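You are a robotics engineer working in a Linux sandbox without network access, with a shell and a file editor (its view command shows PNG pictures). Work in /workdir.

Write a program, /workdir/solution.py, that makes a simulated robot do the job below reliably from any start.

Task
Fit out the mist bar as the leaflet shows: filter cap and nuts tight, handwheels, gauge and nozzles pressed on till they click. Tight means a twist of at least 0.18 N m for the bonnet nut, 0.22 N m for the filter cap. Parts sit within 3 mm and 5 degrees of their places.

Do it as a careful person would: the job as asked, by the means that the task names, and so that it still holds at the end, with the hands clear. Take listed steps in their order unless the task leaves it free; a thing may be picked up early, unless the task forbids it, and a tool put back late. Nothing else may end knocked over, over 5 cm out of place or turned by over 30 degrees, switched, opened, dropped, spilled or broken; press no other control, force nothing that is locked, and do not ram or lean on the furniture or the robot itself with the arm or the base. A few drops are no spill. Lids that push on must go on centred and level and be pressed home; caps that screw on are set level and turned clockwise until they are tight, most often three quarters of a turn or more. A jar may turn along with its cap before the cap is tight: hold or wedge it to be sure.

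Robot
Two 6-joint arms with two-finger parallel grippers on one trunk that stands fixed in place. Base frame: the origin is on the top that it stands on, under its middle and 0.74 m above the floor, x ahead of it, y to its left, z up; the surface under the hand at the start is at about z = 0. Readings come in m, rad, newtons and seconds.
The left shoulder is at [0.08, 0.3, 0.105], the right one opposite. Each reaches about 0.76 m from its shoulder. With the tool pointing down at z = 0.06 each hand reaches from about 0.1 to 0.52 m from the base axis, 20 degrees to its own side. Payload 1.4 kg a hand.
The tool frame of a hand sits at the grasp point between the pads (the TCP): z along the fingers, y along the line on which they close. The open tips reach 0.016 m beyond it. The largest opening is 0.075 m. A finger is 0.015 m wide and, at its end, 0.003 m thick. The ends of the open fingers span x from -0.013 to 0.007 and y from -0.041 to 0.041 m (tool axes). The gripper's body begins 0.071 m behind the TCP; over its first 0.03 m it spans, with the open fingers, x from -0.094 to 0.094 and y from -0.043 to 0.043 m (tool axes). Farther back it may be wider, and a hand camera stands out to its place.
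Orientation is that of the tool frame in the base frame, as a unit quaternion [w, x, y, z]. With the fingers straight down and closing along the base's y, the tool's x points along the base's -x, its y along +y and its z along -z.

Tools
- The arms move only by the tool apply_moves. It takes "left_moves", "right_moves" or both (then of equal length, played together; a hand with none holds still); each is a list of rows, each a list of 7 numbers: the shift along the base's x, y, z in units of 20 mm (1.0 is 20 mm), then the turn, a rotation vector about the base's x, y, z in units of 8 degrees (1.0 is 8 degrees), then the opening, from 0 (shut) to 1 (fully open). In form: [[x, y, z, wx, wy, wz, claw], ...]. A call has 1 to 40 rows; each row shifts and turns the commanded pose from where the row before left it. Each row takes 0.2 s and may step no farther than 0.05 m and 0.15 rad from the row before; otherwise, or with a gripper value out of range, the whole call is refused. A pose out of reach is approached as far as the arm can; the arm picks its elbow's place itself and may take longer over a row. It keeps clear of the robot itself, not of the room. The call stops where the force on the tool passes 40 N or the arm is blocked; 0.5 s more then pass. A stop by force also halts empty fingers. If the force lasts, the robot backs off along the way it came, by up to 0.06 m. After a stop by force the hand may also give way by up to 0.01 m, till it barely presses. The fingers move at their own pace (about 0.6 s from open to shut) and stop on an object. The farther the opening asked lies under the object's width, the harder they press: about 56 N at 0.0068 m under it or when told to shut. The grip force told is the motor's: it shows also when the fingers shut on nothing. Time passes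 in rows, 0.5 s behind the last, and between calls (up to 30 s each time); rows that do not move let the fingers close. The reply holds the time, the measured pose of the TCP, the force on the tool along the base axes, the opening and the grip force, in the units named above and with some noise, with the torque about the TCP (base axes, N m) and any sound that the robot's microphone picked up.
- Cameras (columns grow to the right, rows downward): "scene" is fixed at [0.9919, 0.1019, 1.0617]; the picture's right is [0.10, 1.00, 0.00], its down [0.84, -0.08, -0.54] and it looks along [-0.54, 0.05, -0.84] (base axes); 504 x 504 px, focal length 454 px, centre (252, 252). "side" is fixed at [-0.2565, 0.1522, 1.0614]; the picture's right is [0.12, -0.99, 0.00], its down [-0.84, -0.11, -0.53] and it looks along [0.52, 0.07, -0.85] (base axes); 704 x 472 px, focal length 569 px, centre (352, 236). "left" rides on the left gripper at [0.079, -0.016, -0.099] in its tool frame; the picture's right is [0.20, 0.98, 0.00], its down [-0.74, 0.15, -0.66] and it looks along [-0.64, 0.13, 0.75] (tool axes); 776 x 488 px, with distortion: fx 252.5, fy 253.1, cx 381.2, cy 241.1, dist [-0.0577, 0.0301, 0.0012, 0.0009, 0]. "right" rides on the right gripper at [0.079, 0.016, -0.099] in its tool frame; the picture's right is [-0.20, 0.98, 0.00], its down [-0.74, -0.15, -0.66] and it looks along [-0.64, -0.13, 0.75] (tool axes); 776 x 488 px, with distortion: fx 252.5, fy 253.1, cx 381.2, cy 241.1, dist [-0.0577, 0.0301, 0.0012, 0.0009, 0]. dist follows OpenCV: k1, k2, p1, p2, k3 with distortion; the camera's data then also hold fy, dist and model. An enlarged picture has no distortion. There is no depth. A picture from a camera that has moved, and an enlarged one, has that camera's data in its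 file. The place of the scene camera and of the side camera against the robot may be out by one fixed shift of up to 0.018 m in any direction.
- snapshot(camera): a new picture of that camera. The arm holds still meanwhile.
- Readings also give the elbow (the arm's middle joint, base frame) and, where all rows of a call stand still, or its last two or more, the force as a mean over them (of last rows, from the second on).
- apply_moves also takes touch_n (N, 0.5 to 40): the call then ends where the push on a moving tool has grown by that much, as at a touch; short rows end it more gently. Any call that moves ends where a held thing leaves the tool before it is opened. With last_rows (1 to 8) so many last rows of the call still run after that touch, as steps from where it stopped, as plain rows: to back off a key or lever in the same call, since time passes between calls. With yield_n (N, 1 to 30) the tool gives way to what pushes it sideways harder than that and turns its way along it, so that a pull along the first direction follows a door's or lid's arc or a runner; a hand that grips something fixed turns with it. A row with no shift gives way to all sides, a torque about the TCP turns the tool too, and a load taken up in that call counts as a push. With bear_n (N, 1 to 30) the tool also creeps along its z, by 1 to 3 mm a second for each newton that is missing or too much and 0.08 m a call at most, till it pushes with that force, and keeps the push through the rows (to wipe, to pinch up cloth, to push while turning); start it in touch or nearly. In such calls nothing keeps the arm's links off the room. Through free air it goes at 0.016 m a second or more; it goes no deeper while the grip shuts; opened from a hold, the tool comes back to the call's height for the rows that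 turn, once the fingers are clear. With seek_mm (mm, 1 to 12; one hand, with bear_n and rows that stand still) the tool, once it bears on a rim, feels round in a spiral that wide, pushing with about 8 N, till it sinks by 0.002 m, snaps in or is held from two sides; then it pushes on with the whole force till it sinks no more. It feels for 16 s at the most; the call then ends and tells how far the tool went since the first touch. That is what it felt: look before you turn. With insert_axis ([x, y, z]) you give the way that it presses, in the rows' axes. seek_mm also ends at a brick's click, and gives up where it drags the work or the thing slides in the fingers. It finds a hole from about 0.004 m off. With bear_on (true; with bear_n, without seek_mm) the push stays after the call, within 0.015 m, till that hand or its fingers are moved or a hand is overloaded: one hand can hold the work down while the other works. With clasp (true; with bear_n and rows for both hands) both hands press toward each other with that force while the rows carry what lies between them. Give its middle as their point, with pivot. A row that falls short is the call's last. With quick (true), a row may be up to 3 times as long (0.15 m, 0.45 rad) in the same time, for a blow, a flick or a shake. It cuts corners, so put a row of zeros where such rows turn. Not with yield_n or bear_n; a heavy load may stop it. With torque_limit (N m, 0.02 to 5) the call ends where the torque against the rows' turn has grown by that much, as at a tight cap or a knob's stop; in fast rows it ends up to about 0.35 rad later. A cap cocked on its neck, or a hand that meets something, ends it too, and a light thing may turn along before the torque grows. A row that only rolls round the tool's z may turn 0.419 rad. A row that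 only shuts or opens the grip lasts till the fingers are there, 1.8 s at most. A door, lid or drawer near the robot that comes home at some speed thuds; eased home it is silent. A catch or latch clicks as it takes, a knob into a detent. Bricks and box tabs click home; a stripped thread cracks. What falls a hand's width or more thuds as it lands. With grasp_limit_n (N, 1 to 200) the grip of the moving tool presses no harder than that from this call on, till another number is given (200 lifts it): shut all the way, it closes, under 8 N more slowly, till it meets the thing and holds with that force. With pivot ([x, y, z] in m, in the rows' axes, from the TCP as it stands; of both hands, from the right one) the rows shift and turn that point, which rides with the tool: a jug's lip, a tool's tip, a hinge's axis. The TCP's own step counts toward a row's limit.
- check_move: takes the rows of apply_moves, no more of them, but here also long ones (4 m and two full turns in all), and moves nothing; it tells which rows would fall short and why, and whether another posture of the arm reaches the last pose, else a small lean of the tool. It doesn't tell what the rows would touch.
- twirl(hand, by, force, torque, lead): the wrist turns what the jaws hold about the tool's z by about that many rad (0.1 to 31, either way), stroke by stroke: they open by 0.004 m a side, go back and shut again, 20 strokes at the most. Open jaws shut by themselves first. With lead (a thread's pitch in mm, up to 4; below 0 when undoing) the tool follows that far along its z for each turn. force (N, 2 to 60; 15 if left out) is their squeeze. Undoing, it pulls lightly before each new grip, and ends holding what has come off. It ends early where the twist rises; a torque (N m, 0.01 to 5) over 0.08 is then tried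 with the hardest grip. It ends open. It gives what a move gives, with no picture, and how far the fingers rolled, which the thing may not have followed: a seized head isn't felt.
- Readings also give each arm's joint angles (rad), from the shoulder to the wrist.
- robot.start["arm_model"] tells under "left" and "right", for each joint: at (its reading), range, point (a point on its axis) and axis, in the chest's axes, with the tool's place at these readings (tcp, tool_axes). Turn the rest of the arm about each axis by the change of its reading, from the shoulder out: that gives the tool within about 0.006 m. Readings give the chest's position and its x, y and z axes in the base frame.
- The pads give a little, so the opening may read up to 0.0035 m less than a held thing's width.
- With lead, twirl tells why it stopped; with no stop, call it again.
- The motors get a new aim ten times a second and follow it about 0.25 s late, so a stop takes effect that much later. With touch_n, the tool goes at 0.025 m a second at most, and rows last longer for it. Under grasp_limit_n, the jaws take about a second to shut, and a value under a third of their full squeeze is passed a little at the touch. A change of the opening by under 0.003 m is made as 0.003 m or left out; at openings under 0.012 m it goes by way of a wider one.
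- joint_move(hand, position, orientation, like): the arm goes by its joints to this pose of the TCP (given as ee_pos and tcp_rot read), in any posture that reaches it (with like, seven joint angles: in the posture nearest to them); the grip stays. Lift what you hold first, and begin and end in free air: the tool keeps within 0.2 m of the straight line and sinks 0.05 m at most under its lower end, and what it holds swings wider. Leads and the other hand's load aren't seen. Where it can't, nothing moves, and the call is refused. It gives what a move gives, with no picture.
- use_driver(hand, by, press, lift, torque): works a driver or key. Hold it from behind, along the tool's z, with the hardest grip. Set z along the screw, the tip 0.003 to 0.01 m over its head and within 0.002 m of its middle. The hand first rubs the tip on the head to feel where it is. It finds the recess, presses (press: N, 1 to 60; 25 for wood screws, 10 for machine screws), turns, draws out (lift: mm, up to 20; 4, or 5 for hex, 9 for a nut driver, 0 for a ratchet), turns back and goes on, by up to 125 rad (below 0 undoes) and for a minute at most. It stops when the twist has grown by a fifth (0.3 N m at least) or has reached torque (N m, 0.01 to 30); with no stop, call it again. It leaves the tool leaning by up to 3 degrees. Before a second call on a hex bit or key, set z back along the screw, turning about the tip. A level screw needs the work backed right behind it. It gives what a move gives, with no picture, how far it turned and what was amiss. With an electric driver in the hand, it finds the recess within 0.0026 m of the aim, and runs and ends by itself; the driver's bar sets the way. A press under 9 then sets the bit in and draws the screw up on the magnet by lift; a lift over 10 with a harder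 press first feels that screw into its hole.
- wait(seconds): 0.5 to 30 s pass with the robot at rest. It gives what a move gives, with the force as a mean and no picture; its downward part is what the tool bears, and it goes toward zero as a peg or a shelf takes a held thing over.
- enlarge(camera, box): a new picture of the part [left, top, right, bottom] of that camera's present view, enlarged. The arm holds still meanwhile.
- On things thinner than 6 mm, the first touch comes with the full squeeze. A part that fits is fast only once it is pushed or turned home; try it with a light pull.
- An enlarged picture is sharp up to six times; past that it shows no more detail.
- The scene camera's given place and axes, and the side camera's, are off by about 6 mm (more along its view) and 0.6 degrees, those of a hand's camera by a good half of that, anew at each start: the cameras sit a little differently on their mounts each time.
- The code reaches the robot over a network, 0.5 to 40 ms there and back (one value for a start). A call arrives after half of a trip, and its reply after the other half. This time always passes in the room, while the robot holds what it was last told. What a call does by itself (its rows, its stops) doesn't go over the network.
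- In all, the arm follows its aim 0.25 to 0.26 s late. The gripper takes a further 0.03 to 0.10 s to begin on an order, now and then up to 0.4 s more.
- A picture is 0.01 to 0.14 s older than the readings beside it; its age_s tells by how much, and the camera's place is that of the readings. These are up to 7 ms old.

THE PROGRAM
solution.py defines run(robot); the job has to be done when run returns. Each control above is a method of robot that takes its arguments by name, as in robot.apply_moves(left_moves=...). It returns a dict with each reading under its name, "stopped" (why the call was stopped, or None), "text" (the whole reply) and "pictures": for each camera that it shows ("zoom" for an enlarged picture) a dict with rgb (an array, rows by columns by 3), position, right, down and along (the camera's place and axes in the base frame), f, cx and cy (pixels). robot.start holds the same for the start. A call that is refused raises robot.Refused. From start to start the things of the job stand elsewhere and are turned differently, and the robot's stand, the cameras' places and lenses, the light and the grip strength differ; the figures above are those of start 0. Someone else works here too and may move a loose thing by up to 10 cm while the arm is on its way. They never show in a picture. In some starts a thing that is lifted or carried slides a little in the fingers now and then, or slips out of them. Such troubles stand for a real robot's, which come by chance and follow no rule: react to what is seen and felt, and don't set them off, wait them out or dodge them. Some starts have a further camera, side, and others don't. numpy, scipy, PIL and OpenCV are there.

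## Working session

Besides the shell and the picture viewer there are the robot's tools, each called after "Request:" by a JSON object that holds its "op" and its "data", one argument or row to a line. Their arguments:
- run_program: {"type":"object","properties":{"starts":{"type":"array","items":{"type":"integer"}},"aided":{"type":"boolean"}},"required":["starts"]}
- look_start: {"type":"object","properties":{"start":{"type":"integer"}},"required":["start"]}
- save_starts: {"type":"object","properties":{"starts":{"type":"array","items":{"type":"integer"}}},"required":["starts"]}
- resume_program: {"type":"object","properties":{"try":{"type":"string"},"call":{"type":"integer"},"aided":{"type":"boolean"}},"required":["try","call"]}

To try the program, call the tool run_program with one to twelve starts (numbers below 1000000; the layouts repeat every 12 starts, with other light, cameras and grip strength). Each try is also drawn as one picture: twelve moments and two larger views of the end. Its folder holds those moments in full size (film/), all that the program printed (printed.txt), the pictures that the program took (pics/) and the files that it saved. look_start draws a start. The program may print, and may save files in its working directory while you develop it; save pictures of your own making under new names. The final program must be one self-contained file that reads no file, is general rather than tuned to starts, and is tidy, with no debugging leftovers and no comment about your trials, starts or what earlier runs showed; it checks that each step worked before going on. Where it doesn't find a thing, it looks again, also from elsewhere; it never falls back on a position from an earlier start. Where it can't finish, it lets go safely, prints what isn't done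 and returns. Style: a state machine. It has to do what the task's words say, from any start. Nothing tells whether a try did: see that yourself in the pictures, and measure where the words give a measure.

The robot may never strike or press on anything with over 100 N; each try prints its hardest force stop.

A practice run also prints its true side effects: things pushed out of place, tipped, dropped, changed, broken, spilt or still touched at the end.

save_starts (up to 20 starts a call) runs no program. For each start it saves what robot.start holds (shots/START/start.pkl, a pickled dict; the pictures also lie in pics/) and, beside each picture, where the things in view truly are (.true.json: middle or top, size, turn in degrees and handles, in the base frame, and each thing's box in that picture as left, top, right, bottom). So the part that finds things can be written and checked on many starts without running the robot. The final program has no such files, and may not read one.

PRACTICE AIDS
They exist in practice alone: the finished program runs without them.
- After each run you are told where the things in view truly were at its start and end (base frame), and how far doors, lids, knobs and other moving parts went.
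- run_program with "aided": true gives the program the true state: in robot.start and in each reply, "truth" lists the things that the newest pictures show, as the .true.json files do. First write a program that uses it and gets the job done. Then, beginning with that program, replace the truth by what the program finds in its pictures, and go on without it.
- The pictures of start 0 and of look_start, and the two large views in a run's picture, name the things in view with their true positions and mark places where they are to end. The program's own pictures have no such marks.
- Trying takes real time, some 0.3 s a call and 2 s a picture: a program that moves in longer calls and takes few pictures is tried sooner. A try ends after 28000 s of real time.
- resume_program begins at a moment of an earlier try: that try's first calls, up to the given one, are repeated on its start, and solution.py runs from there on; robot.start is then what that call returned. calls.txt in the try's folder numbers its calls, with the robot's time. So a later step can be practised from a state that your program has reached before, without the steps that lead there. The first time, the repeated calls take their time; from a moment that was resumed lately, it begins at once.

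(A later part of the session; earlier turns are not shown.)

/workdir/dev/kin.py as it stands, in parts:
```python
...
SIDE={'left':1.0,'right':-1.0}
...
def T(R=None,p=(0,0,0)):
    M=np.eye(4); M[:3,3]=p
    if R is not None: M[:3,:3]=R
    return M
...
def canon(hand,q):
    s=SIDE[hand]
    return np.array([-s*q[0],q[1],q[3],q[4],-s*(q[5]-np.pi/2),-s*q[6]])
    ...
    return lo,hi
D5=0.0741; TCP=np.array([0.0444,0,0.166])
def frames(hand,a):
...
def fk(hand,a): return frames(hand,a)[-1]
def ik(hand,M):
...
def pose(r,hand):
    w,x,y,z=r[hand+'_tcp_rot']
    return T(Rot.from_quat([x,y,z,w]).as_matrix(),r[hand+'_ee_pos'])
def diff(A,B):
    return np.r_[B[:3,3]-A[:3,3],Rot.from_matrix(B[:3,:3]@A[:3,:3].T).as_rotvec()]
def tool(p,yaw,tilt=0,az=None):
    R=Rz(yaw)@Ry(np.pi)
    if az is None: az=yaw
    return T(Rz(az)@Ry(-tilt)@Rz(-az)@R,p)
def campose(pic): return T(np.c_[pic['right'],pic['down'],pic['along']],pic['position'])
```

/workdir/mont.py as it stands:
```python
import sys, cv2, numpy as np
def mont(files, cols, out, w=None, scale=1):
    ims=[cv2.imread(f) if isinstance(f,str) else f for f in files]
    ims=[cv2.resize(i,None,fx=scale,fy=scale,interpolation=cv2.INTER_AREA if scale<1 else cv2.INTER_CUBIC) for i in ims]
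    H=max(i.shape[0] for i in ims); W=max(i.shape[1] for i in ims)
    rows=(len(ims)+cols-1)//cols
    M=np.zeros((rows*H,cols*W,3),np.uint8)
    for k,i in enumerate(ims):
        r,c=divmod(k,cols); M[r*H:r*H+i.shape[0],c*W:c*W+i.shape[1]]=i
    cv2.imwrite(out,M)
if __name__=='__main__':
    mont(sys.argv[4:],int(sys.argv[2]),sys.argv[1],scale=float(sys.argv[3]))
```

```bash
cd /workdir; sed -i 's/TCP=np.array(\[0.0444,0,0.166\])/TCP=np.array([0.044,0,0.1661])/' dev/kin.py; cat > dev/exp.py <<'E'
import sys,pickle,time; sys.path.insert(0,'/workdir/dev')
from kin import *
np.set_printoptions(precision=4,suppress=True,linewidth=170)
class X:
    def __init__(s,robot):
        s.robot=robot; s.r=dict(robot.start); s.cmd={h:pose(s.r,h) for h in SIDE}; s.open={h:1.0 for h in SIDE}; s.log=[]; s.n=0
    def call(s,name,**k):
        r=getattr(s.robot,name)(**k); s.n+=1
        if 'time_s' in r: s.r=r
        s.log.append(dict(n=s.n,name=name,args=k,cmd={h:s.cmd[h].copy() for h in SIDE},r={a:b for a,b in s.r.items() if a not in('pictures','truth')},truth=r.get('truth'),
            pics={c:{a:b for a,b in v.items() if a!='rgb'} for c,v in r.get('pictures',{}).items()}))
        return r
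    def rows(s,h,Ms,op=None,**k):
        rows=[]; A=s.cmd[h]
        if op is not None: s.open[h]=op
        for B in Ms:
            d=diff(A,B); rows.append(list(map(float,np.r_[d[:3]/0.02,d[3:]/np.radians(8),s.open[h]]))); A=B
        s.cmd[h]=A
        for i in range(0,len(rows),40): r=s.call('apply_moves',**{h+'_moves':rows[i:i+40]},**k)
        return r
    def line(s,h,B,step=0.03,rstep=0.12,hold=0,**k):
        A=s.cmd[h]; d=diff(A,B); n=int(max(1,np.ceil(np.linalg.norm(d[:3])/step),np.ceil(np.linalg.norm(d[3:])/rstep)))
        Ms=[T(Rot.from_rotvec(d[3:]*t).as_matrix()@A[:3,:3],A[:3,3]+d[:3]*t) for t in np.arange(1,n+1)/n]
        return s.rows(h,Ms+[B]*hold,**k)
    def jline(s,h,B,hold=0,**k):
        a=ik(h,s.cmd[h]); b=ik(h,B); assert a is not None and b is not None,(a,b)
        n=1
        while True:
            Ms=[fk(h,a+(b-a)*t) for t in np.arange(0,n+1)/n]; ds=np.array([diff(Ms[i],Ms[i+1]) for i in range(n)])
            if np.linalg.norm(ds[:,:3],axis=1).max()<0.04 and np.linalg.norm(ds[:,3:],axis=1).max()<0.14: break
            n+=1
        return s.rows(h,Ms[1:]+[B]*hold,**k)
    def show(s,h,tag=''):
        d=diff(s.cmd[h],pose(s.r,h)); a=ik(h,s.cmd[h])
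        print(s.n,tag,'t=%.1f'%s.r['time_s'],'err mm',np.round(d[:3]*1e3,1),'deg',np.round(np.degrees(d[3:]),1),'dq',None if a is None else np.round((canon(h,s.r[h+'_joint angles'])-a)*1e3),'F',s.r[h+'_contact_force'],s.r[h+'_torque'],s.r[h+'_finger_gap'],s.r['stopped'] or '',[k+':'+str(v) for k,v in s.r.items() if 'reach' in k] or '')
    def snap(s,c): return s.call('snapshot',camera=c)['pictures'][c]
    def zoom(s,c,box): return s.call('enlarge',camera=c,box=[float(b) for b in box])['pictures']['zoom']
    def save(s): pickle.dump(s.log,open('log.pkl','wb'))
E
cat > solution.py <<'E'
import sys; sys.path.insert(0,'/workdir/dev')
from exp import *
def run(robot):
    x=X(robot); h='left'; t0=time.time()
    try:
        for i in range(3):
            x.rows(h,[x.cmd[h]]*2); x.show(h,'hold')
        B=tool((0.33,0.3,0.11),0)
        x.line(h,B); x.show(h,'move')
        for i in range(3):
            x.rows(h,[x.cmd[h]]*2); x.show(h,'hold')
        x.call('wait',seconds=2); x.show(h,'wait')
        for ax in range(3):
            for sg in (1,-1):
                for i in range(6):
                    B=x.cmd[h].copy(); B[ax,3]+=sg*0.002
                    x.rows(h,[B]); x.show(h,'step%d %d'%(ax,sg))
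        print('real',time.time()-t0)
        x.jline(h,tool((0.30,0.3,0.13),0)); x.show(h); x.snap(h)
        x.jline(h,tool((0.30,0.3,0.13),0),op=0.4,hold=4); x.show(h); x.snap(h)
        x.jline(h,tool((0.30,0.3,0.13),0),op=0.0,hold=4); x.show(h); x.snap(h)
        print('real',time.time()-t0)
        print(x.r['text'])
        print(robot.check_move(left_moves=[[20,0,0,0,0,0,1]])['text'])
    finally: x.save()
E
```

```text
(no output)
```

Request:
{"op": "run_program", "data": {
  "starts": [0]
}}

```text
start 0: the program ran to its end; ended at 40 s after 51 calls; force stops 0; side effects: none; picture: runs/004_start0/film.png
truly, at the start (base frame, m): valve cartridge middle [0.51, 0.036, 0.029], turned -9.0 degrees; valve cartridge middle [0.272, 0.087, 0.029], turned 44.0 degrees; valve cartridge middle [0.351, -0.147, 0.029], turned -65.0 degrees; valve cartridge middle [0.368, -0.069, 0.029], turned 32.0 degrees; filter screen middle [0.367, 0.513, 0.031], turned -134.0 degrees; sealing ring middle [0.75, 0.312, 0.031], turned -146.0 degrees; bonnet nut middle [0.292, 0.164, 0.008], turned -31.0 degrees; red handwheel middle [0.285, 0.283, 0.008], turned 165.0 degrees; blue mist nozzle middle [0.189, 0.042, 0.009], turned 128.0 degrees; bonnet nut middle [0.221, 0.127, 0.008], turned 142.0 degrees; red handwheel middle [0.522, 0.398, 0.008], turned 20.0 degrees; orange mist nozzle middle [0.415, -0.02, 0.009], turned -139.0 degrees; bonnet nut middle [0.155, -0.032, 0.008], turned -79.0 degrees; red handwheel middle [0.428, 0.277, 0.008], turned 141.0 degrees; orange mist nozzle middle [0.22, -0.012, 0.009], turned -20.0 degrees; bonnet nut middle [0.136, 0.209, 0.008], turned 161.0 degrees
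truly, at the end (base frame, m): valve cartridge middle [0.51, 0.036, 0.029], turned -9.0 degrees; valve cartridge middle [0.272, 0.087, 0.029], turned 44.0 degrees; valve cartridge middle [0.351, -0.147, 0.029], turned -65.0 degrees; valve cartridge middle [0.368, -0.069, 0.029], turned 32.0 degrees; filter screen middle [0.367, 0.513, 0.031], turned -134.0 degrees; sealing ring middle [0.75, 0.312, 0.031], turned -146.0 degrees; bonnet nut middle [0.292, 0.164, 0.008], turned -31.0 degrees; red handwheel middle [0.285, 0.283, 0.008], turned 165.0 degrees; blue mist nozzle middle [0.189, 0.042, 0.009], turned 128.0 degrees; bonnet nut middle [0.221, 0.127, 0.008], turned 142.0 degrees; orange mist nozzle middle [0.415, -0.02, 0.009], turned -139.0 degrees; bonnet nut middle [0.155, -0.032, 0.008], turned -79.0 degrees; red handwheel middle [0.428, 0.277, 0.008], turned 141.0 degrees; orange mist nozzle middle [0.22, -0.012, 0.009], turned -20.0 degrees; bonnet nut middle [0.136, 0.209, 0.008], turned 161.0 degrees; red handwheel middle [0.468, 0.481, 0.008], turned 35.0 degrees
  
38 step2 1 t=31.1 err mm [ -1.7   0.5 -10.7] deg [-0.5  1.6 -0.1] dq [  5.  19.  23. -17.   9.   9.] F [-0.6, 0.9, -4.0] [-0.06, -0.06, -0.03] 0.075  
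39 step2 -1 t=31.8 err mm [-1.6  0.5 -8.6] deg [-0.5  1.5 -0.1] dq [ 5. 19. 15. -9.  9.  9.] F [0.2, 0.4, -2.8] [-0.06, -0.03, -0.05] 0.075  
40 step2 -1 t=32.5 err mm [-1.3  0.5 -6.6] deg [-0.5  1.5 -0.1] dq [ 5. 19.  8. -1.  9.  9.] F [2.8, 0.7, -1.8] [-0.06, -0.01, -0.03] 0.075  
41 step2 -1 t=33.2 err mm [-1.2  0.5 -4.6] deg [-0.5  1.4 -0.1] dq [ 5. 18.  0.  6.  9.  9.] F [2.8, 0.4, -0.4] [-0.06, 0.0, -0.03] 0.075  
42 step2 -1 t=34.0 err mm [-1.1  0.5 -2.6] deg [-0.5  1.4 -0.1] dq [ 5. 18. -7. 14.  9.  9.] F [3.5, 0.6, 0.4] [-0.01, 0.02, -0.06] 0.075  
43 step2 -1 t=34.7 err mm [ 0.2  0.4 -0.9] deg [-0.5  1.1 -0.1] dq [  5.  18. -15.  15.   9.   9.] F [3.7, 0.8, 2.5] [-0.07, 0.08, -0.02] 0.075  
44 step2 -1 t=35.4 err mm [ 0.7  0.6 -0.5] deg [-0.5  0.9 -0.1] dq [  5.  17. -15.  15.   9.   9.] F [5.6, 0.5, 1.4] [-0.04, 0.07, -0.05] 0.075  
real 18.178032398223877
45  t=36.1 err mm [10.9  0.7 -0.8] deg [-0.5 -1.3 -0.1] dq [  7.  20. -23. -20.   9.  10.] F [4.0, 0.8, 2.6] [-0.02, -0.1, -0.02] 0.075  
47  t=38.0 err mm [ 5.9  0.8 -0.1] deg [-0.5 -0.5 -0.2] dq [  7.  14. -17.  -6.   7.  10.] F [3.3, 0.2, 1.3] [-0.03, -0.09, -0.04] 0.0301  
49  t=39.8 err mm [ 6.   0.9 -0.2] deg [-0.5 -0.6 -0.2] dq [  7.  14. -16.  -8.   7.  10.] F [4.0, 0.8, 1.8] [-0.05, -0.04, -0.01] 0.0  
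real 22.362555742263794
time_s: 39.8
left_ee_pos: [0.306, 0.3009, 0.1298]
left_tcp_rot: [0.005, 0.002, 1.0, -0.004]
left_contact_force: [4.0, 0.8, 1.8]
left_mean force: [3.76, 0.82, 1.81]
left_torque: [-0.05, -0.04, -0.01]
left_finger_gap: 0.0
left_grasp_force: 41.6
left_joint angles: [-0.007, 0.059, 0.0, 1.745, 1.328, 1.564, -0.01]
left_elbow: [0.0959, 0.3001, 0.369]
right_ee_pos: [0.3062, -0.2942, 0.1265]
right_tcp_rot: [-0.002, 0.002, 1.0, 0.006]
right_contact_force: [-0.2, 0.7, 0.4]
right_mean force: [-0.04, 0.02, -0.03]
right_torque: [-0.02, -0.01, 0.02]
right_finger_gap: 0.075
right_grasp_force: 0.1
right_joint angles: [0.012, 0.072, 0.0, 1.745, 1.326, 1.559, 0.016]
right_elbow: [0.0992, -0.3, 0.3679]
left joints allow a turn about the tool's z of: [2.094, -2.094]
chest position: [-0.0001, 0.0002, 0.105]
chest axes: [[1.0, 0.0, 0.0], [0.0, 1.0, 0.0], [0.0, 0.0, 1.0]]
left hand would fall short: row 1 (row 1: joint 4 at its end (1 is at the shoulder); short by 0.262 m and 0.0 rad; no clear posture reaches the last pose from here)
```

```bash
cd /workdir; d=$(ls -d runs/* | tail -1); echo $d; ls $d; cut -c1-220 $d/printed.txt
```

```text
runs/004_start0
calls.txt
film
film.png
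log.pkl
pics
printed.txt
solution.py
1 hold t=1.0 err mm [ 0.1 -0.2  0. ] deg [0. 0. 0.] dq [ 0.  1. -1. -1.  1.  1.] F [0.4, -0.4, -0.3] [0.01, 0.0, 0.01] 0.075  
2 hold t=1.9 err mm [ 0.1 -0.2  0. ] deg [0. 0. 0.] dq [ 0.  1. -1. -1.  1.  1.] F [0.5, 0.2, -0.9] [-0.01, 0.02, 0.01] 0.075  
3 hold t=2.8 err mm [ 0.1 -0.2  0. ] deg [0. 0. 0.] dq [ 0.  1. -1. -1.  1.  1.] F [-0.1, 0.6, -0.2] [0.02, 0.02, -0.02] 0.075  
4 move t=4.3 err mm [-1.  -3.2 -1.5] deg [-0.5  1.   0.1] dq [-5. 12. -4.  9. 11. -7.] F [5.8, -0.2, 3.2] [-0.04, 0.07, 0.05] 0.075  
5 hold t=5.2 err mm [-1.  -3.1 -1.5] deg [-0.5  1.   0.1] dq [-5. 12. -4.  9.  9. -7.] F [3.5, -1.2, 1.3] [-0.03, 0.03, 0.01] 0.075  
6 hold t=6.2 err mm [-1.1 -3.1 -1.5] deg [-0.5  1.   0.1] dq [-5. 12. -4.  9.  9. -7.] F [4.3, -2.2, 1.4] [-0.04, 0.06, 0.0] 0.075  
7 hold t=7.1 err mm [-1.1 -3.1 -1.5] deg [-0.5  1.   0.1] dq [-5. 12. -4.  9.  9. -7.] F [4.5, -0.2, 1.6] [0.02, 0.02, 0.06] 0.075  
8 wait t=9.6 err mm [-1.2 -3.  -1.6] deg [-0.5  1.   0.2] dq [-3. 12. -4.  9.  9. -7.] F [4.1, -0.7, -0.1] [-0.04, 0.06, 0.03] 0.075  
9 step0 1 t=10.3 err mm [-3.2 -3.  -1.6] deg [-0.5  1.   0.2] dq [-3.  5.  5.  8.  9. -7.] F [0.8, -0.5, -0.7] [-0.01, 0.05, 0.0] 0.075  
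10 step0 1 t=11.0 err mm [-5.1 -2.7 -1.6] deg [-0.5  1.   0.2] dq [-3. -3. 13.  7.  9. -7.] F [-1.1, -0.6, -2.2] [-0.06, 0.05, 0.06] 0.075  
11 step0 1 t=11.7 err mm [-7.1 -2.7 -1.6] deg [-0.5  1.   0.2] dq [-3. -8. 23.  5.  9. -7.] F [-4.8, -0.3, -1.7] [-0.03, 0.04, 0.05] 0.075  
12 step0 1 t=12.4 err mm [-6.5 -2.7  0.1] deg [-0.5  0.5  0.2] dq [ -3. -16.  21.   4.   9.  -7.] F [-6.9, -1.4, -3.1] [-0.07, 0.02, 0.03] 0.075  
13 step0 1 t=13.2 err mm [-6.7 -2.7 -0.3] deg [-0.5  0.5  0.2] dq [ -3. -17.  25.   2.   9.  -7.] F [-6.5, -0.8, -2.7] [-0.04, 0.04, 0.03] 0.075  
14 step0 1 t=13.9 err mm [-6.  -2.7  0. ] deg [-0.5  0.3  0.2] dq [ -3. -18.  22.   1.   9.  -7.] F [-7.1, -0.6, -2.8] [-0.04, 0.02, 0.05] 0.075  
15 step0 -1 t=14.6 err mm [-3.9 -2.5  0.1] deg [-0.5  0.3  0.3] dq [ -2. -11.  13.   2.   9.  -7.] F [-3.5, -1.5, -1.2] [-0.03, 0.03, 0.05] 0.075  
16 step0 -1 t=15.3 err mm [-1.9 -2.5  0.1] deg [-0.5  0.2  0.3] dq [-2. -3.  4.  4.  9. -7.] F [-0.1, -0.8, 0.5] [-0.06, 0.02, 0.03] 0.075  
17 step0 -1 t=16.0 err mm [ 0.  -2.4  0.2] deg [-0.5  0.2  0.3] dq [-2.  4. -5.  5.  9. -7.] F [2.8, -1.0, 0.4] [-0.01, 0.02, 0.03] 0.075  
18 step0 -1 t=16.7 err mm [ 1.8 -2.3  0.2] deg [-0.5  0.3  0.3] dq [ -2.  11. -13.   7.   9.  -7.] F [4.2, -1.5, 2.6] [-0.04, 0.07, 0.08] 0.075  
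19 step0 -1 t=17.5 err mm [ 2.4 -2.2 -1. ] deg [-0.5  0.6  0.3] dq [ -2.  19. -16.   8.   9.  -7.] F [5.7, -0.4, 2.2] [-0.03, 0.08, 0.07] 0.075  
20 step0 -1 t=18.2 err mm [ 2.  -2.1 -2.8] deg [-0.5  1.   0.3] dq [ -2.  24. -15.   9.   9.  -7.] F [5.7, -0.6, 2.1] [-0.03, 0.09, 0.04] 0.075  
21 step1 1 t=18.9 err mm [ 1.1 -3.4 -2.1] deg [-0.5  1.   0.5] dq [ -6.  21. -13.   9.   9. -11.] F [6.4, -0.3, 1.8] [-0.06, 0.03, 0.06] 0.075  
22 step1 1 t=19.6 err mm [ 1.3 -3.9 -2.2] deg [-0.5  1.   0.5] dq [ -6.  21. -13.   9.   9. -15.] F [5.4, -0.8, 1.0] [-0.02, 0.05, 0.04] 0.075  
23 step1 1 t=20.3 err mm [ 1.3 -3.6 -2.1] deg [-0.5  1.   0.5] dq [ -7.  21. -13.   9.   9. -14.] F [5.3, -1.1, 1.4] [-0.02, 0.06, 0.1] 0.075  
24 step1 1 t=21.1 err mm [ 1.4 -3.8 -2. ] deg [-0.5  1.   0.5] dq [ -6.  21. -13.   9.   9. -13.] F [6.0, -0.6, 1.8] [-0.02, 0.04, 0.05] 0.075  
25 step1 1 t=21.8 err mm [ 1.  -4.1 -2. ] deg [-0.5  0.9  0.5] dq [ -8.  19. -13.   9.   9. -15.] F [5.3, -0.9, 0.7] [-0.04, 0.02, 0.06] 0.075  
26 step1 1 t=22.5 err mm [ 1.  -3.3 -1.9] deg [-0.5  0.9  0.5] dq [ -5.  18. -12.   9.   9. -12.] F [3.8, -0.9, 0.9] [-0.02, 0.0, 0.04] 0.075  
27 step1 -1 t=23.2 err mm [ 1.  -1.5 -1.9] deg [-0.5  0.9  0.3] dq [ -1.  19. -13.   9.   9.  -6.] F [6.2, -0.2, 0.7] [-0.03, 0.03, 0.08] 0.075  
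28 step1 -1 t=23.9 err mm [ 0.9 -0.3 -2. ] deg [-0.5  0.9  0.2] dq [  5.  19. -13.   9.   9.   1.] F [4.4, 0.8, 0.8] [-0.02, 0.02, -0.03] 0.075  
29 step1 -1 t=24.6 err mm [ 0.9  0.8 -2.2] deg [-0.6  0.9 -0. ] dq [  7.  19. -11.   9.   9.   7.] F [4.8, 0.8, 1.2] [-0.06, 0.03, -0.05] 0.075  
30 step1 -1 t=25.3 err mm [ 0.8  0.7 -1.9] deg [-0.5  0.9 -0.2] dq [  6.  19. -11.   9.   9.  10.] F [4.1, 1.7, 1.3] [-0.04, 0.04, -0.06] 0.075  
31 step1 -1 t=26.1 err mm [ 0.7  0.9 -2. ] deg [-0.5  0.9 -0.2] dq [  8.  19. -11.   9.   9.  11.] F [4.1, 0.7, 0.8] [-0.05, 0.05, -0.07] 0.075  
32 step1 -1 t=26.8 err mm [ 1.   1.  -1.9] deg [-0.5  0.9 -0.2] dq [  7.  19. -11.   8.   9.  10.] F [5.1, 1.4, 2.8] [-0.02, 0.09, -0.03] 0.075  
33 step2 1 t=27.5 err mm [ 0.8  0.9 -3.8] deg [-0.5  1.  -0.2] dq [ 7. 20. -4.  2.  9. 10.] F [4.0, 0.7, 0.0] [-0.03, 0.01, -0.1] 0.075  
34 step2 1 t=28.2 err mm [ 0.5  0.8 -5.6] deg [-0.5  1.  -0.2] dq [ 7. 20.  4. -4.  9. 10.] F [1.9, 1.0, -2.1] [-0.08, -0.02, -0.07] 0.075  
35 step2 1 t=28.9 err mm [ 0.2  0.7 -7.7] deg [-0.5  1.1 -0.2] dq [  7.  20.  11. -12.   9.   9.] F [0.1, 1.3, -2.5] [-0.08, -0.06, -0.06] 0.075  
36 step2 1 t=29.6 err mm [-1.   0.8 -9.4] deg [-0.5  1.4 -0.2] dq [  7.  21.  19. -13.   9.   9.] F [0.8, 0.5, -2.2] [-0.06, -0.06, -0.05] 0.075  
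37 step2 1 t=30.4 err mm [-1.2  0.7 -9.3] deg [-0.5  1.5 -0.1] dq [  7.  19.  17. -12.   9.   9.] F [-0.4, 1.3, -3.7] [-0.04, -0.06, -0.05] 0.075  
38 step2 1 t=31.1 err mm [ -1.7   0.5 -10.7] deg [-0.5  1.6 -0.1] dq [  5.  19.  23. -17.   9.   9.] F [-0.6, 0.9, -4.0] [-0.06, -0.06, -0.03] 0.075  
39 step2 -1 t=31.8 err mm [-1.6  0.5 -8.6] deg [-0.5  1.5 -0.1] dq [ 5. 19. 15. -9.  9.  9.] F [0.2, 0.4, -2.8] [-0.06, -0.03, -0.05] 0.075  
40 step2 -1 t=32.5 err mm [-1.3  0.5 -6.6] deg [-0.5  1.5 -0.1] dq [ 5. 19.  8. -1.  9.  9.] F [2.8, 0.7, -1.8] [-0.06, -0.01, -0.03] 0.075  
41 step2 -1 t=33.2 err mm [-1.2  0.5 -4.6] deg [-0.5  1.4 -0.1] dq [ 5. 18.  0.  6.  9.  9.] F [2.8, 0.4, -0.4] [-0.06, 0.0, -0.03] 0.075  
42 step2 -1 t=34.0 err mm [-1.1  0.5 -2.6] deg [-0.5  1.4 -0.1] dq [ 5. 18. -7. 14.  9.  9.] F [3.5, 0.6, 0.4] [-0.01, 0.02, -0.06] 0.075  
43 step2 -1 t=34.7 err mm [ 0.2  0.4 -0.9] deg [-0.5  1.1 -0.1] dq [  5.  18. -15.  15.   9.   9.] F [3.7, 0.8, 2.5] [-0.07, 0.08, -0.02] 0.075  
44 step2 -1 t=35.4 err mm [ 0.7  0.6 -0.5] deg [-0.5  0.9 -0.1] dq [  5.  17. -15.  15.   9.   9.] F [5.6, 0.5, 1.4] [-0.04, 0.07, -0.05] 0.075  
real 18.178032398223877
45  t=36.1 err mm [10.9  0.7 -0.8] deg [-0.5 -1.3 -0.1] dq [  7.  20. -23. -20.   9.  10.] F [4.0, 0.8, 2.6] [-0.02, -0.1, -0.02] 0.075  
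47  t=38.0 err mm [ 5.9  0.8 -0.1] deg [-0.5 -0.5 -0.2] dq [  7.  14. -17.  -6.   7.  10.] F [3.3, 0.2, 1.3] [-0.03, -0.09, -0.04] 0.0301  
49  t=39.8 err mm [ 6.   0.9 -0.2] deg [-0.5 -0.6 -0.2] dq [  7.  14. -16.  -8.   7.  10.] F [4.0, 0.8, 1.8] [-0.05, -0.04, -0.01] 0.0  
real 22.362555742263794
time_s: 39.8
left_ee_pos: [0.306, 0.3009, 0.1298]
left_tcp_rot: [0.005, 0.002, 1.0, -0.004]
left_contact_force: [4.0, 0.8, 1.8]
left_mean force: [3.76, 0.82, 1.81]
left_torque: [-0.05, -0.04, -0.01]
left_finger_gap: 0.0
left_grasp_force: 41.6
left_joint angles: [-0.007, 0.059, 0.0, 1.745, 1.328, 1.564, -0.01]
left_elbow: [0.0959, 0.3001, 0.369]
right_ee_pos: [0.3062, -0.2942, 0.1265]
right_tcp_rot: [-0.002, 0.002, 1.0, 0.006]
right_contact_force: [-0.2, 0.7, 0.4]
right_mean force: [-0.04, 0.02, -0.03]
right_torque: [-0.02, -0.01, 0.02]
right_finger_gap: 0.075
right_grasp_force: 0.1
right_joint angles: [0.012, 0.072, 0.0, 1.745, 1.326, 1.559, 0.016]
right_elbow: [0.0992, -0.3, 0.3679]
left joints allow a turn about the tool's z of: [2.094, -2.094]
chest position: [-0.0001, 0.0002, 0.105]
chest axes: [[1.0, 0.0, 0.0], [0.0, 1.0, 0.0], [0.0, 0.0, 1.0]]
left hand would fall short: row 1 (row 1: joint 4 at its end (1 is at the shoulder); short by 0.262 m and 0.0 rad; no clear posture reaches the last pose from here)
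```

```bash
cd /workdir
d=runs/004_start0; ls $d/pics | tr '\n' ' '; python3 mont.py v/m.png 2 1 $d/pics/001_left.png $d/pics/003_left.png
```

```text
000_left.json 000_left.png 000_right.json 000_right.png 000_scene.json 000_scene.png 000_side.json 000_side.png 053_left.json 053_left.png 055_left.json 055_left.png 057_left.json 057_left.png [ WARN:0@0.006] global loadsave.cpp:275 findDecoder imread_('runs/004_start0/pics/001_left.png'): can't open/read file: check file path/integrity
[ WARN:0@0.006] global loadsave.cpp:275 findDecoder imread_('runs/004_start0/pics/003_left.png'): can't open/read file: check file path/integrity
Traceback (most recent call last):
  File "/workdir/mont.py", line 12, in <module>
    mont(sys.argv[4:],int(sys.argv[2]),sys.argv[1],scale=float(sys.argv[3]))
    ~~~~^^^^^^^^^^^^^^^^^^^^^^^^^^^^^^^^^^^^^^^^^^^^^^^^^^^^^^^^^^^^^^^^^^^^
  File "/workdir/mont.py", line 4, in mont
    ims=[cv2.resize(i,None,fx=scale,fy=scale,interpolation=cv2.INTER_AREA if scale<1 else cv2.INTER_CUBIC) for i in ims]
         ~~~~~~~~~~^^^^^^^^^^^^^^^^^^^^^^^^^^^^^^^^^^^^^^^^^^^^^^^^^^^^^^^^^^^^^^^^^^^^^^^^^^^^^^^^^^^^^^^
cv2.error: OpenCV(4.12.0) /io/opencv/modules/imgproc/src/resize.cpp:4208: error: (-215:Assertion failed) !ssize.empty() in function 'resize'
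```

View /workdir/v/m.png

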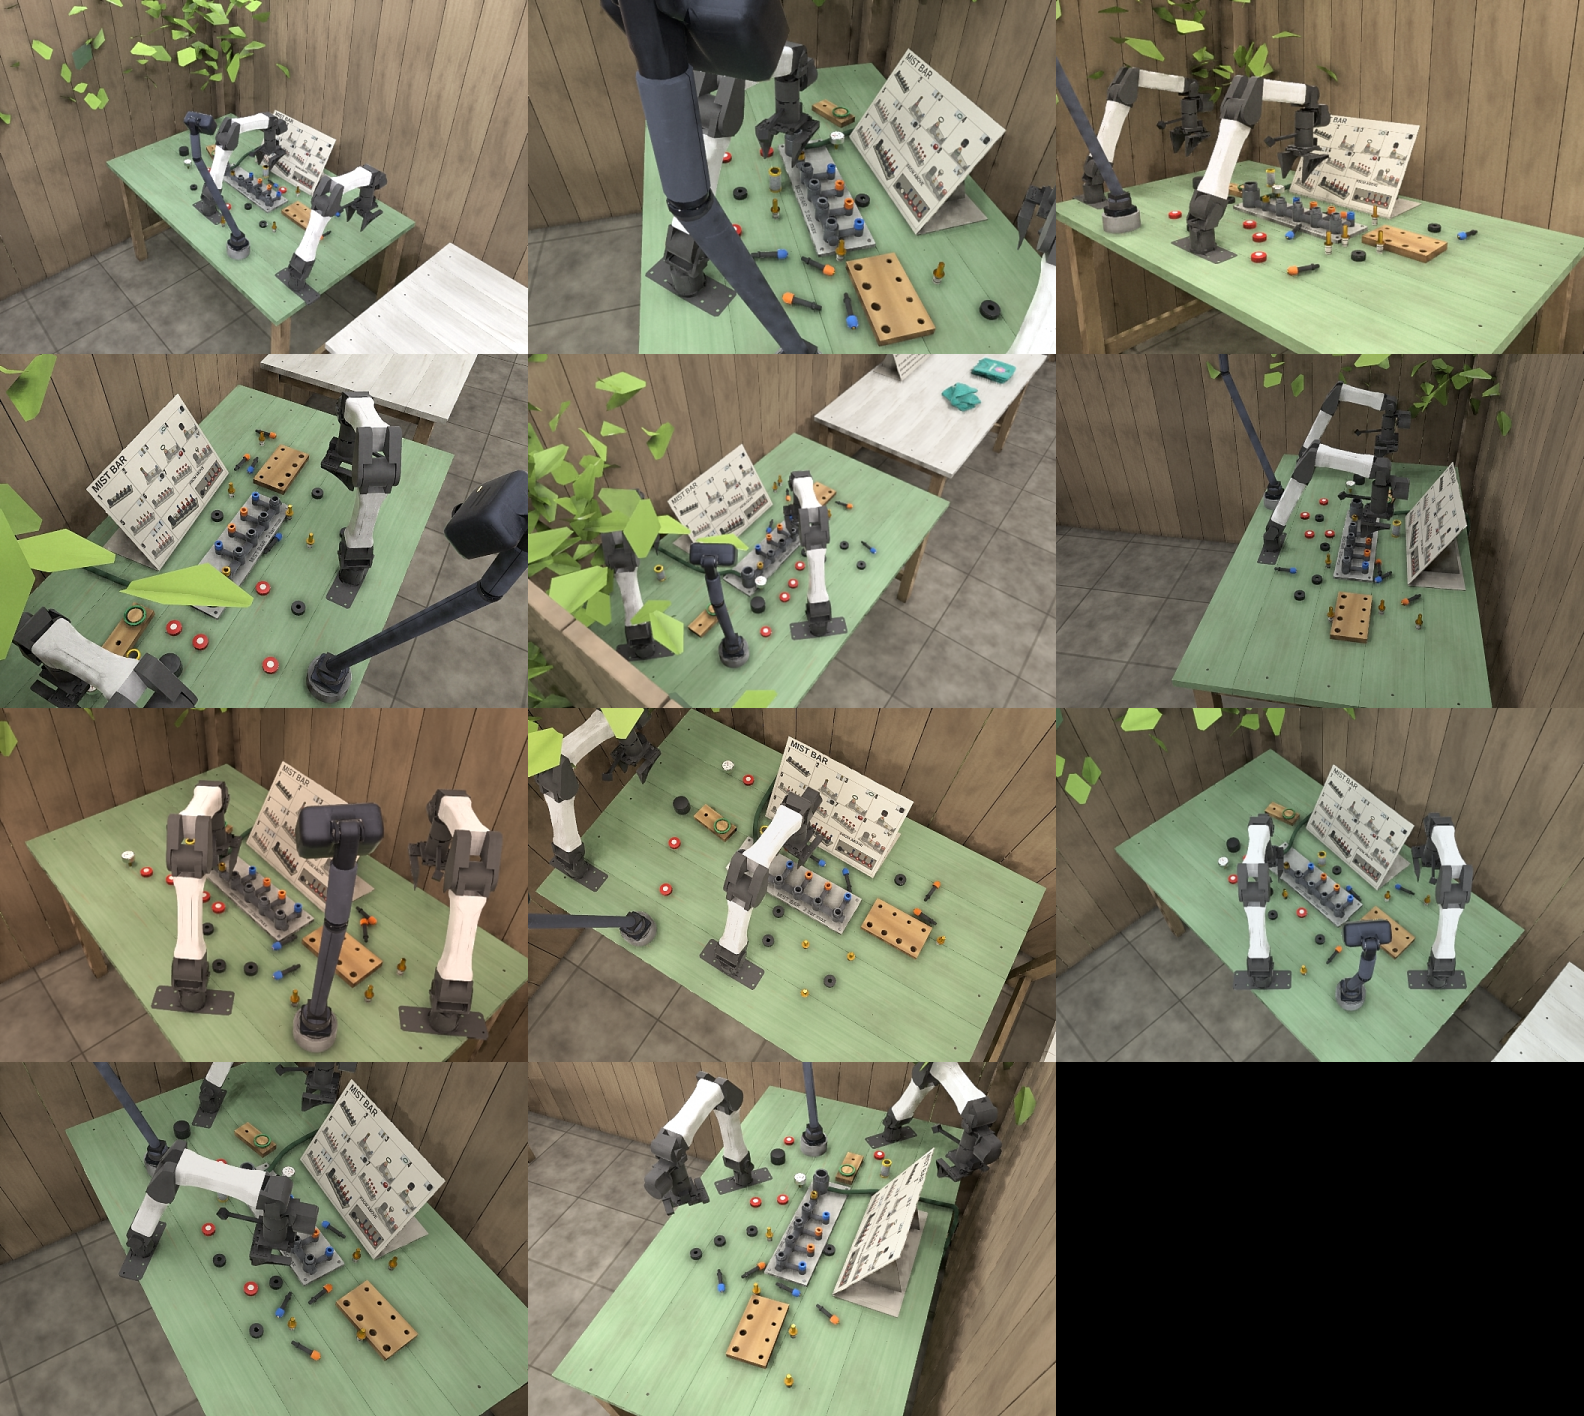

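```bash
cd /workdir; cat > dev/cam.py <<'E'
import json,cv2,numpy as np
from kin import *
def loadpic(base):
    d=json.load(open(base+'.json')); d={k:(np.array(v) if isinstance(v,list) else v) for k,v in d.items()}
    d['rgb']=cv2.imread(base+'.png')[:,:,::-1].copy(); return d
def K(p): return np.array([[p['f'],0,p['cx']],[0,p.get('fy',p['f']),p['cy']],[0,0,1.]])
def ray(p,uv,C=None):
    C=campose(p) if C is None else C
    n=cv2.undistortPoints(np.array(uv,float).reshape(-1,1,2),K(p),p.get('dist')).reshape(-1,2)
    return np.c_[n,np.ones(len(n))]@C[:3,:3].T
def onz(p,uv,z,C=None):
    C=campose(p) if C is None else C
    d=ray(p,uv,C); return C[:3,3]+d*((z-C[2,3])/d[:,2])[:,None]
def proj(p,P,C=None):
    C=campose(p) if C is None else C
    X=(np.atleast_2d(P)-C[:3,3])@C[:3,:3]; x=X[:,0]/X[:,2]; y=X[:,1]/X[:,2]
    if p.get('dist') is not None:
        k1,k2,p1,p2,k3=p['dist']; r2=x*x+y*y; g=1+k1*r2+k2*r2*r2
        x,y=x*g+2*p1*x*y+p2*(r2+2*x*x),y*g+p1*(r2+2*y*y)+2*p2*x*y
    return np.c_[x*p['f']+p['cx'],y*p.get('fy',p['f'])+p['cy']]
E
python3 - <<'E'
import sys; sys.path.insert(0,'/workdir/dev')
from cam import *
np.set_printoptions(precision=4,suppress=True,linewidth=170)
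a=loadpic('runs/003_start0/pics/010_zoom'); b=loadpic('runs/003_start0/pics/011_zoom')
print(onz(a,[(156,221),(401,258),(522,378),(269,321),(389,445)],0.05))
print(onz(b,[(268,62),(404,192),(138,134),(275,273)],0.05))
print(onz(b,[(475,270),(250,440)],0.01))
s=loadpic('shots/0/pics/000_scene'); print(onz(s,[(365,371),(403,396),(338,404)],0.03))
E
d=runs/004_start0; python3 mont.py v/m.png 2 1 $d/pics/053_left.png $d/pics/057_left.png
```

```text
[[0.5046 0.2262 0.05  ]
 [0.4988 0.1329 0.05  ]
 [0.4499 0.0846 0.05  ]
 [0.4638 0.1793 0.05  ]
 [0.4145 0.1307 0.05  ]]
[[ 0.4017  0.0362  0.05  ]
 [ 0.3537 -0.0131  0.05  ]
 [ 0.3658  0.0807  0.05  ]
 [ 0.3157  0.0305  0.05  ]]
[[ 0.3485 -0.0455  0.01  ]
 [ 0.2709  0.0318  0.01  ]]
[[0.6788 0.3951 0.03  ]
 [0.7433 0.4668 0.03  ]
 [0.7465 0.318  0.03  ]]
```

View /workdir/v/m.png

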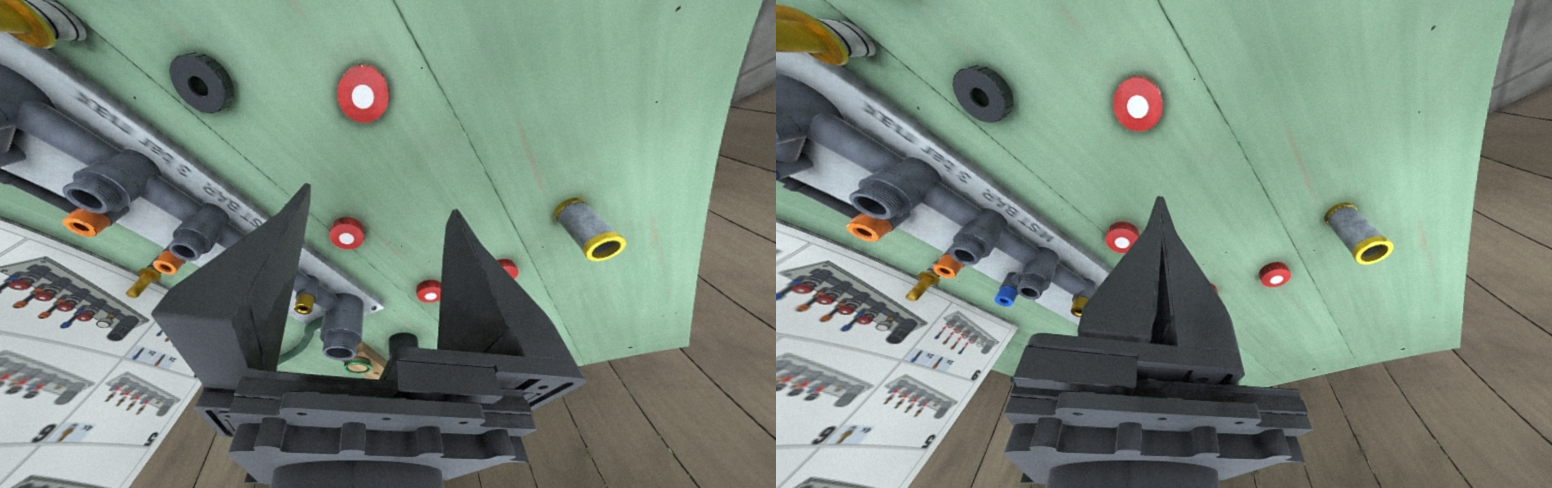

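```bash
cd /workdir; cat >> dev/exp.py <<'E'
import cv2
from cam import proj
def keep(x,pic,name):
    cv2.imwrite(name+'.png',pic['rgb'][:,:,::-1]); x.log[-1]['file']=name
def camT(x,h): return inv(pose(x.robot.start,h))@campose(x.robot.start['pictures'][h])
def zoom_at(x,h,P,rad,name):
    p0=x.robot.start['pictures'][h]
    C=pose(x.r,h)@camT(x,h) if h in SIDE else campose(p0)
    uv=proj(p0,P,C)[0]; d=((np.array(P)-C[:3,3])@C[:3,:3])[2]; H,W=p0['rgb'].shape[:2]
    s=min(H/2,rad/d*p0['f']); w=s*W/H
    u=np.clip(uv[0],w,W-w); v=np.clip(uv[1],s,H-s)
    keep(x,x.zoom(h,[u-w,v-s,u+w,v+s]),name)
E
cat > solution.py <<'E'
import sys; sys.path.insert(0,'/workdir/dev')
from exp import *
D=np.radians
def run(robot):
    x=X(robot); h='left'; t0=time.time()
    try:
        views=[((0.40,0.22,0.12),-20,0,-12),((0.47,0.25,0.13),-30,15,-7),((0.53,0.28,0.14),-10,30,-3),((0.52,0.30,0.13),-70,25,0),((0.45,0.22,0.14),40,20,-10),
               ((0.44,0.17,0.13),-45,10,-18),((0.40,0.13,0.13),-25,10,-25),((0.36,0.09,0.13),-45,10,-35),((0.33,0.05,0.12),-90,5,-40),((0.30,0.02,0.13),20,10,-45),
               ((0.33,0.06,0.13),50,10,-40),((0.38,0.12,0.13),-110,10,-30),((0.42,0.14,0.20),-25,40,-25),((0.35,0.2,0.25),-25,40,-20),((0.3,0.15,0.12),-30,0,-30),((0.42,0.1,0.13),-30,30,-30)]
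        tg=[(0.465,0.18),(0.52,0.24),(0.55,0.27),(0.53,0.25),(0.5,0.22),(0.48,0.16),(0.43,0.11),(0.38,0.06),(0.335,0.01),(0.33,0.02),(0.38,0.06),(0.38,0.06),(0.43,0.11),(0.43,0.11),(0.36,0.06),(0.43,0.11)]
        for i,((p,yaw,tilt,az),t) in enumerate(zip(views,tg)):
            B=tool(p,D(yaw),D(tilt),D(az))
            if ik(h,B) is None: print('skip',i); continue
            x.jline(h,B,hold=1); x.show(h,str(i)); keep(x,x.snap(h),'f%02d'%i); zoom_at(x,h,[*t,0.04],0.05,'z%02d'%i)
        print('real',time.time()-t0)
        parts=[('screen',(0.367,0.513,0.031),(0.40,0.52,0.10),35,0),('wheel',(0.428,0.277,0.008),(0.44,0.277,0.05),0,0),('nut',(0.292,0.164,0.008),(0.30,0.16,0.05),-30,0),
               ('cart',(0.272,0.087,0.03),(0.27,0.09,0.09),-45,0),('noz',(0.189,0.042,0.009),(0.19,0.04,0.06),-60,0),
               ('cap',(0.679,0.395,0.02),(0.62,0.39,0.12),10,50),('gauge',(0.743,0.467,0.02),(0.68,0.45,0.12),15,60),('ring',(0.75,0.312,0.03),(0.70,0.31,0.12),0,65)]
        x.jline(h,tool((0.33,0.3,0.13),0))
        for n,P,p,yaw,tilt in parts:
            B=tool(p,D(yaw),D(tilt)); U=B.copy(); U[2,3]=max(0.11,p[2])
            if ik(h,U) is None: print('skip',n); continue
            x.jline(h,U); x.jline(h,B,hold=1); x.show(h,n); keep(x,x.snap(h),'f_'+n); zoom_at(x,h,P,0.055,'z_'+n); x.jline(h,U)
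        for n,P,rad in (('ring',(0.75,0.33,0.02),0.07),('gauge',(0.743,0.467,0.02),0.04),('cap',(0.679,0.395,0.02),0.04)):
            x.jline(h,tool((0.33,0.3,0.13),0)); zoom_at(x,'scene',P,rad,'sc_'+n); zoom_at(x,'side',P,rad,'si_'+n)
        print('real',time.time()-t0)
    finally: x.save()
E
```

```text
(no output)
```

Request:
{"op": "run_program", "data": {
  "starts": [0]
}}

```text
start 0: the program ran to its end; ended at 67 s after 93 calls; force stops 0; side effects: none; picture: runs/005_start0/film.png
truly, at the start (base frame, m): valve cartridge middle [0.51, 0.036, 0.029], turned -9.0 degrees; valve cartridge middle [0.272, 0.087, 0.029], turned 44.0 degrees; valve cartridge middle [0.351, -0.147, 0.029], turned -65.0 degrees; valve cartridge middle [0.368, -0.069, 0.029], turned 32.0 degrees; filter screen middle [0.367, 0.513, 0.031], turned -134.0 degrees; sealing ring middle [0.75, 0.312, 0.031], turned -146.0 degrees; bonnet nut middle [0.292, 0.164, 0.008], turned -31.0 degrees; red handwheel middle [0.285, 0.283, 0.008], turned 165.0 degrees; blue mist nozzle middle [0.189, 0.042, 0.009], turned 128.0 degrees; bonnet nut middle [0.221, 0.127, 0.008], turned 142.0 degrees; red handwheel middle [0.522, 0.398, 0.008], turned 20.0 degrees; orange mist nozzle middle [0.415, -0.02, 0.009], turned -139.0 degrees; bonnet nut middle [0.155, -0.032, 0.008], turned -79.0 degrees; red handwheel middle [0.428, 0.277, 0.008], turned 141.0 degrees; orange mist nozzle middle [0.22, -0.012, 0.009], turned -20.0 degrees; bonnet nut middle [0.136, 0.209, 0.008], turned 161.0 degrees
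truly, at the end (base frame, m): valve cartridge middle [0.51, 0.036, 0.029], turned -9.0 degrees; valve cartridge middle [0.272, 0.087, 0.029], turned 44.0 degrees; valve cartridge middle [0.351, -0.147, 0.029], turned -65.0 degrees; valve cartridge middle [0.368, -0.069, 0.029], turned 32.0 degrees; filter screen middle [0.367, 0.513, 0.031], turned -134.0 degrees; sealing ring middle [0.75, 0.312, 0.031], turned -146.0 degrees; bonnet nut middle [0.292, 0.164, 0.008], turned -31.0 degrees; red handwheel middle [0.285, 0.283, 0.008], turned 165.0 degrees; blue mist nozzle middle [0.189, 0.042, 0.009], turned 128.0 degrees; bonnet nut middle [0.221, 0.127, 0.008], turned 142.0 degrees; orange mist nozzle middle [0.415, -0.02, 0.009], turned -139.0 degrees; bonnet nut middle [0.155, -0.032, 0.008], turned -79.0 degrees; red handwheel middle [0.428, 0.277, 0.008], turned 141.0 degrees; orange mist nozzle middle [0.22, -0.012, 0.009], turned -20.0 degrees; bonnet nut middle [0.136, 0.209, 0.008], turned 161.0 degrees; red handwheel middle [0.468, 0.481, 0.008], turned 35.0 degrees
 9. -20.] F [-8.7, 3.8, -4.2] [-0.09, -0.06, 0.02] 0.075  
19 6 t=14.6 err mm [ 2.9  2.  -6. ] deg [ 0.6  1.2 -1.1] dq [  7.  29. -16.  10.   4.  26.] F [7.4, -3.1, 3.4] [0.06, 0.06, -0.08] 0.075  
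22 7 t=16.1 err mm [ 0.1 -1.  -5.3] deg [0.6 1.4 1.1] dq [  3.  29. -19.  17.   3. -17.] F [6.8, -4.2, 3.1] [0.01, 0.1, 0.03] 0.075  
25 8 t=18.1 err mm [ 0.9 -1.2  5.1] deg [-1.7 -0.5  1.4] dq [  6. -17.   2. -11.  10. -19.] F [-2.9, 4.6, -1.0] [-0.09, -0.03, 0.04] 0.075  
28 9 t=21.7 err mm [-1.7 -1.3 -5.5] deg [ 1.4  0.8 -1.5] dq [ -8.  27. -16.  15.  -4.  21.] F [5.2, -4.8, 1.9] [0.09, 0.03, -0.04] 0.075  
31 10 t=23.3 err mm [ 0.   0.8 -4.8] deg [ 1.5  0.7 -1.1] dq [ -3.  25. -16.  17. -11.  17.] F [5.9, -4.3, 1.9] [0.13, 0.02, -0.07] 0.075  
34 11 t=28.1 err mm [-4.6  2.8 -0.8] deg [-0.6  0.4  1.5] dq [  5. -18.  23.  -7.   9. -23.] F [-4.7, 3.9, -3.1] [-0.04, 0.02, 0.06] 0.075  
37 12 t=31.2 err mm [ 0.6  0.6 -3.5] deg [ 1.4  0.6 -0.7] dq [ -3.  17. -14.  19.  -7.  20.] F [5.2, -3.1, 3.0] [0.12, 0.05, -0.01] 0.075  
40 13 t=32.6 err mm [ 7.6 -4.5  3.7] deg [-1.1 -1.5  0.1] dq [ -1.   5.  -3. -35.   7.  -8.] F [2.2, -1.7, 3.0] [-0.09, -0.08, 0.04] 0.075  
43 14 t=34.6 err mm [ 0.3  2.5 -1.5] deg [-0.3 -0.3 -0.4] dq [  8. -10.  16. -13.   2.  14.] F [-4.9, 3.6, -3.0] [0.01, -0.09, -0.05] 0.075  
46 15 t=36.2 err mm [-9.4  3.7 -1.6] deg [0.5 1.1 0.2] dq [ -3. -21.  24.  16.  -0.  -7.] F [-5.5, 3.2, -1.6] [0.03, 0.09, 0.08] 0.075  
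real 34.77395677566528
skip screen
51 wheel t=40.4 err mm [0.2 3.7 9.3] deg [ 0.3 -0.6 -0.2] dq [  7. -14. -16.  19.  -5.  10.] F [1.1, 0.3, 2.2] [0.05, 0.09, -0.05] 0.075  
56 nut t=44.0 err mm [ 0.3 -0.7  9.7] deg [-0.3 -0.4  0.6] dq [  0. -15. -23.  30.   2. -10.] F [-0.2, -0.6, 1.6] [-0.02, 0.08, 0.05] 0.075  
61 cart t=46.8 err mm [ 0.2 -0.9  8.9] deg [-0.7 -0.5  0.8] dq [  1. -13. -20.  20.   4. -12.] F [0.0, 0.0, 3.1] [0.03, 0.07, 0.06] 0.075  
66 noz t=49.8 err mm [ 0.2 -0.9  6.5] deg [-0.7 -0.1 -0.3] dq [ -1. -13. -13.  12.   4.   7.] F [-1.0, -0.2, 2.9] [0.05, 0.06, -0.03] 0.075  
71 cap t=56.0 err mm [-4.9 -2.9  1.1] deg [-0.7  1.1  0.5] dq [ -2.  -7.  -4.  32.  -2. -14.] F [-9.4, -2.1, -2.1] [-0.02, 0.09, 0.04] 0.075  
76 gauge t=58.8 err mm [-4.7 -4.4  2.9] deg [-0.8  0.6 -0.3] dq [ -3. -19.  12.  21.   7.  -9.] F [-9.8, -2.8, -1.2] [-0.11, 0.09, -0.05] 0.075  
81 ring t=61.8 err mm [-0.4 16.2 -5.7] deg [1.2 1.4 1.5] dq [ 20.  16. -24.  31. -14.  18.] F [6.1, 3.7, 2.4] [-0.01, 0.3, -0.3] 0.075  
real 57.80149579048157
```

```bash
cd /workdir; d=$(ls -d runs/* | tail -1); echo $d; ls $d | tr '\n' ' '; python3 mont.py v/m.png 2 1 $d/z_*.png; python3 mont.py v/m2.png 3 0.8 $d/s[ci]_*.png
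```

```text
runs/005_start0
calls.txt f00.png f01.png f02.png f03.png f04.png f05.png f06.png f07.png f08.png f09.png f10.png f11.png f12.png f13.png f14.png f15.png f_cap.png f_cart.png f_gauge.png f_noz.png f_nut.png f_ring.png f_wheel.png film film.png log.pkl pics printed.txt sc_cap.png sc_gauge.png sc_ring.png si_cap.png si_gauge.png si_ring.png solution.py z00.png z01.png z02.png z03.png z04.png z05.png z06.png z07.png z08.png z09.png z10.png z11.png z12.png z13.png z14.png z15.png z_cap.png z_cart.png z_gauge.png z_noz.png z_nut.png z_ring.png z_wheel.png 
```

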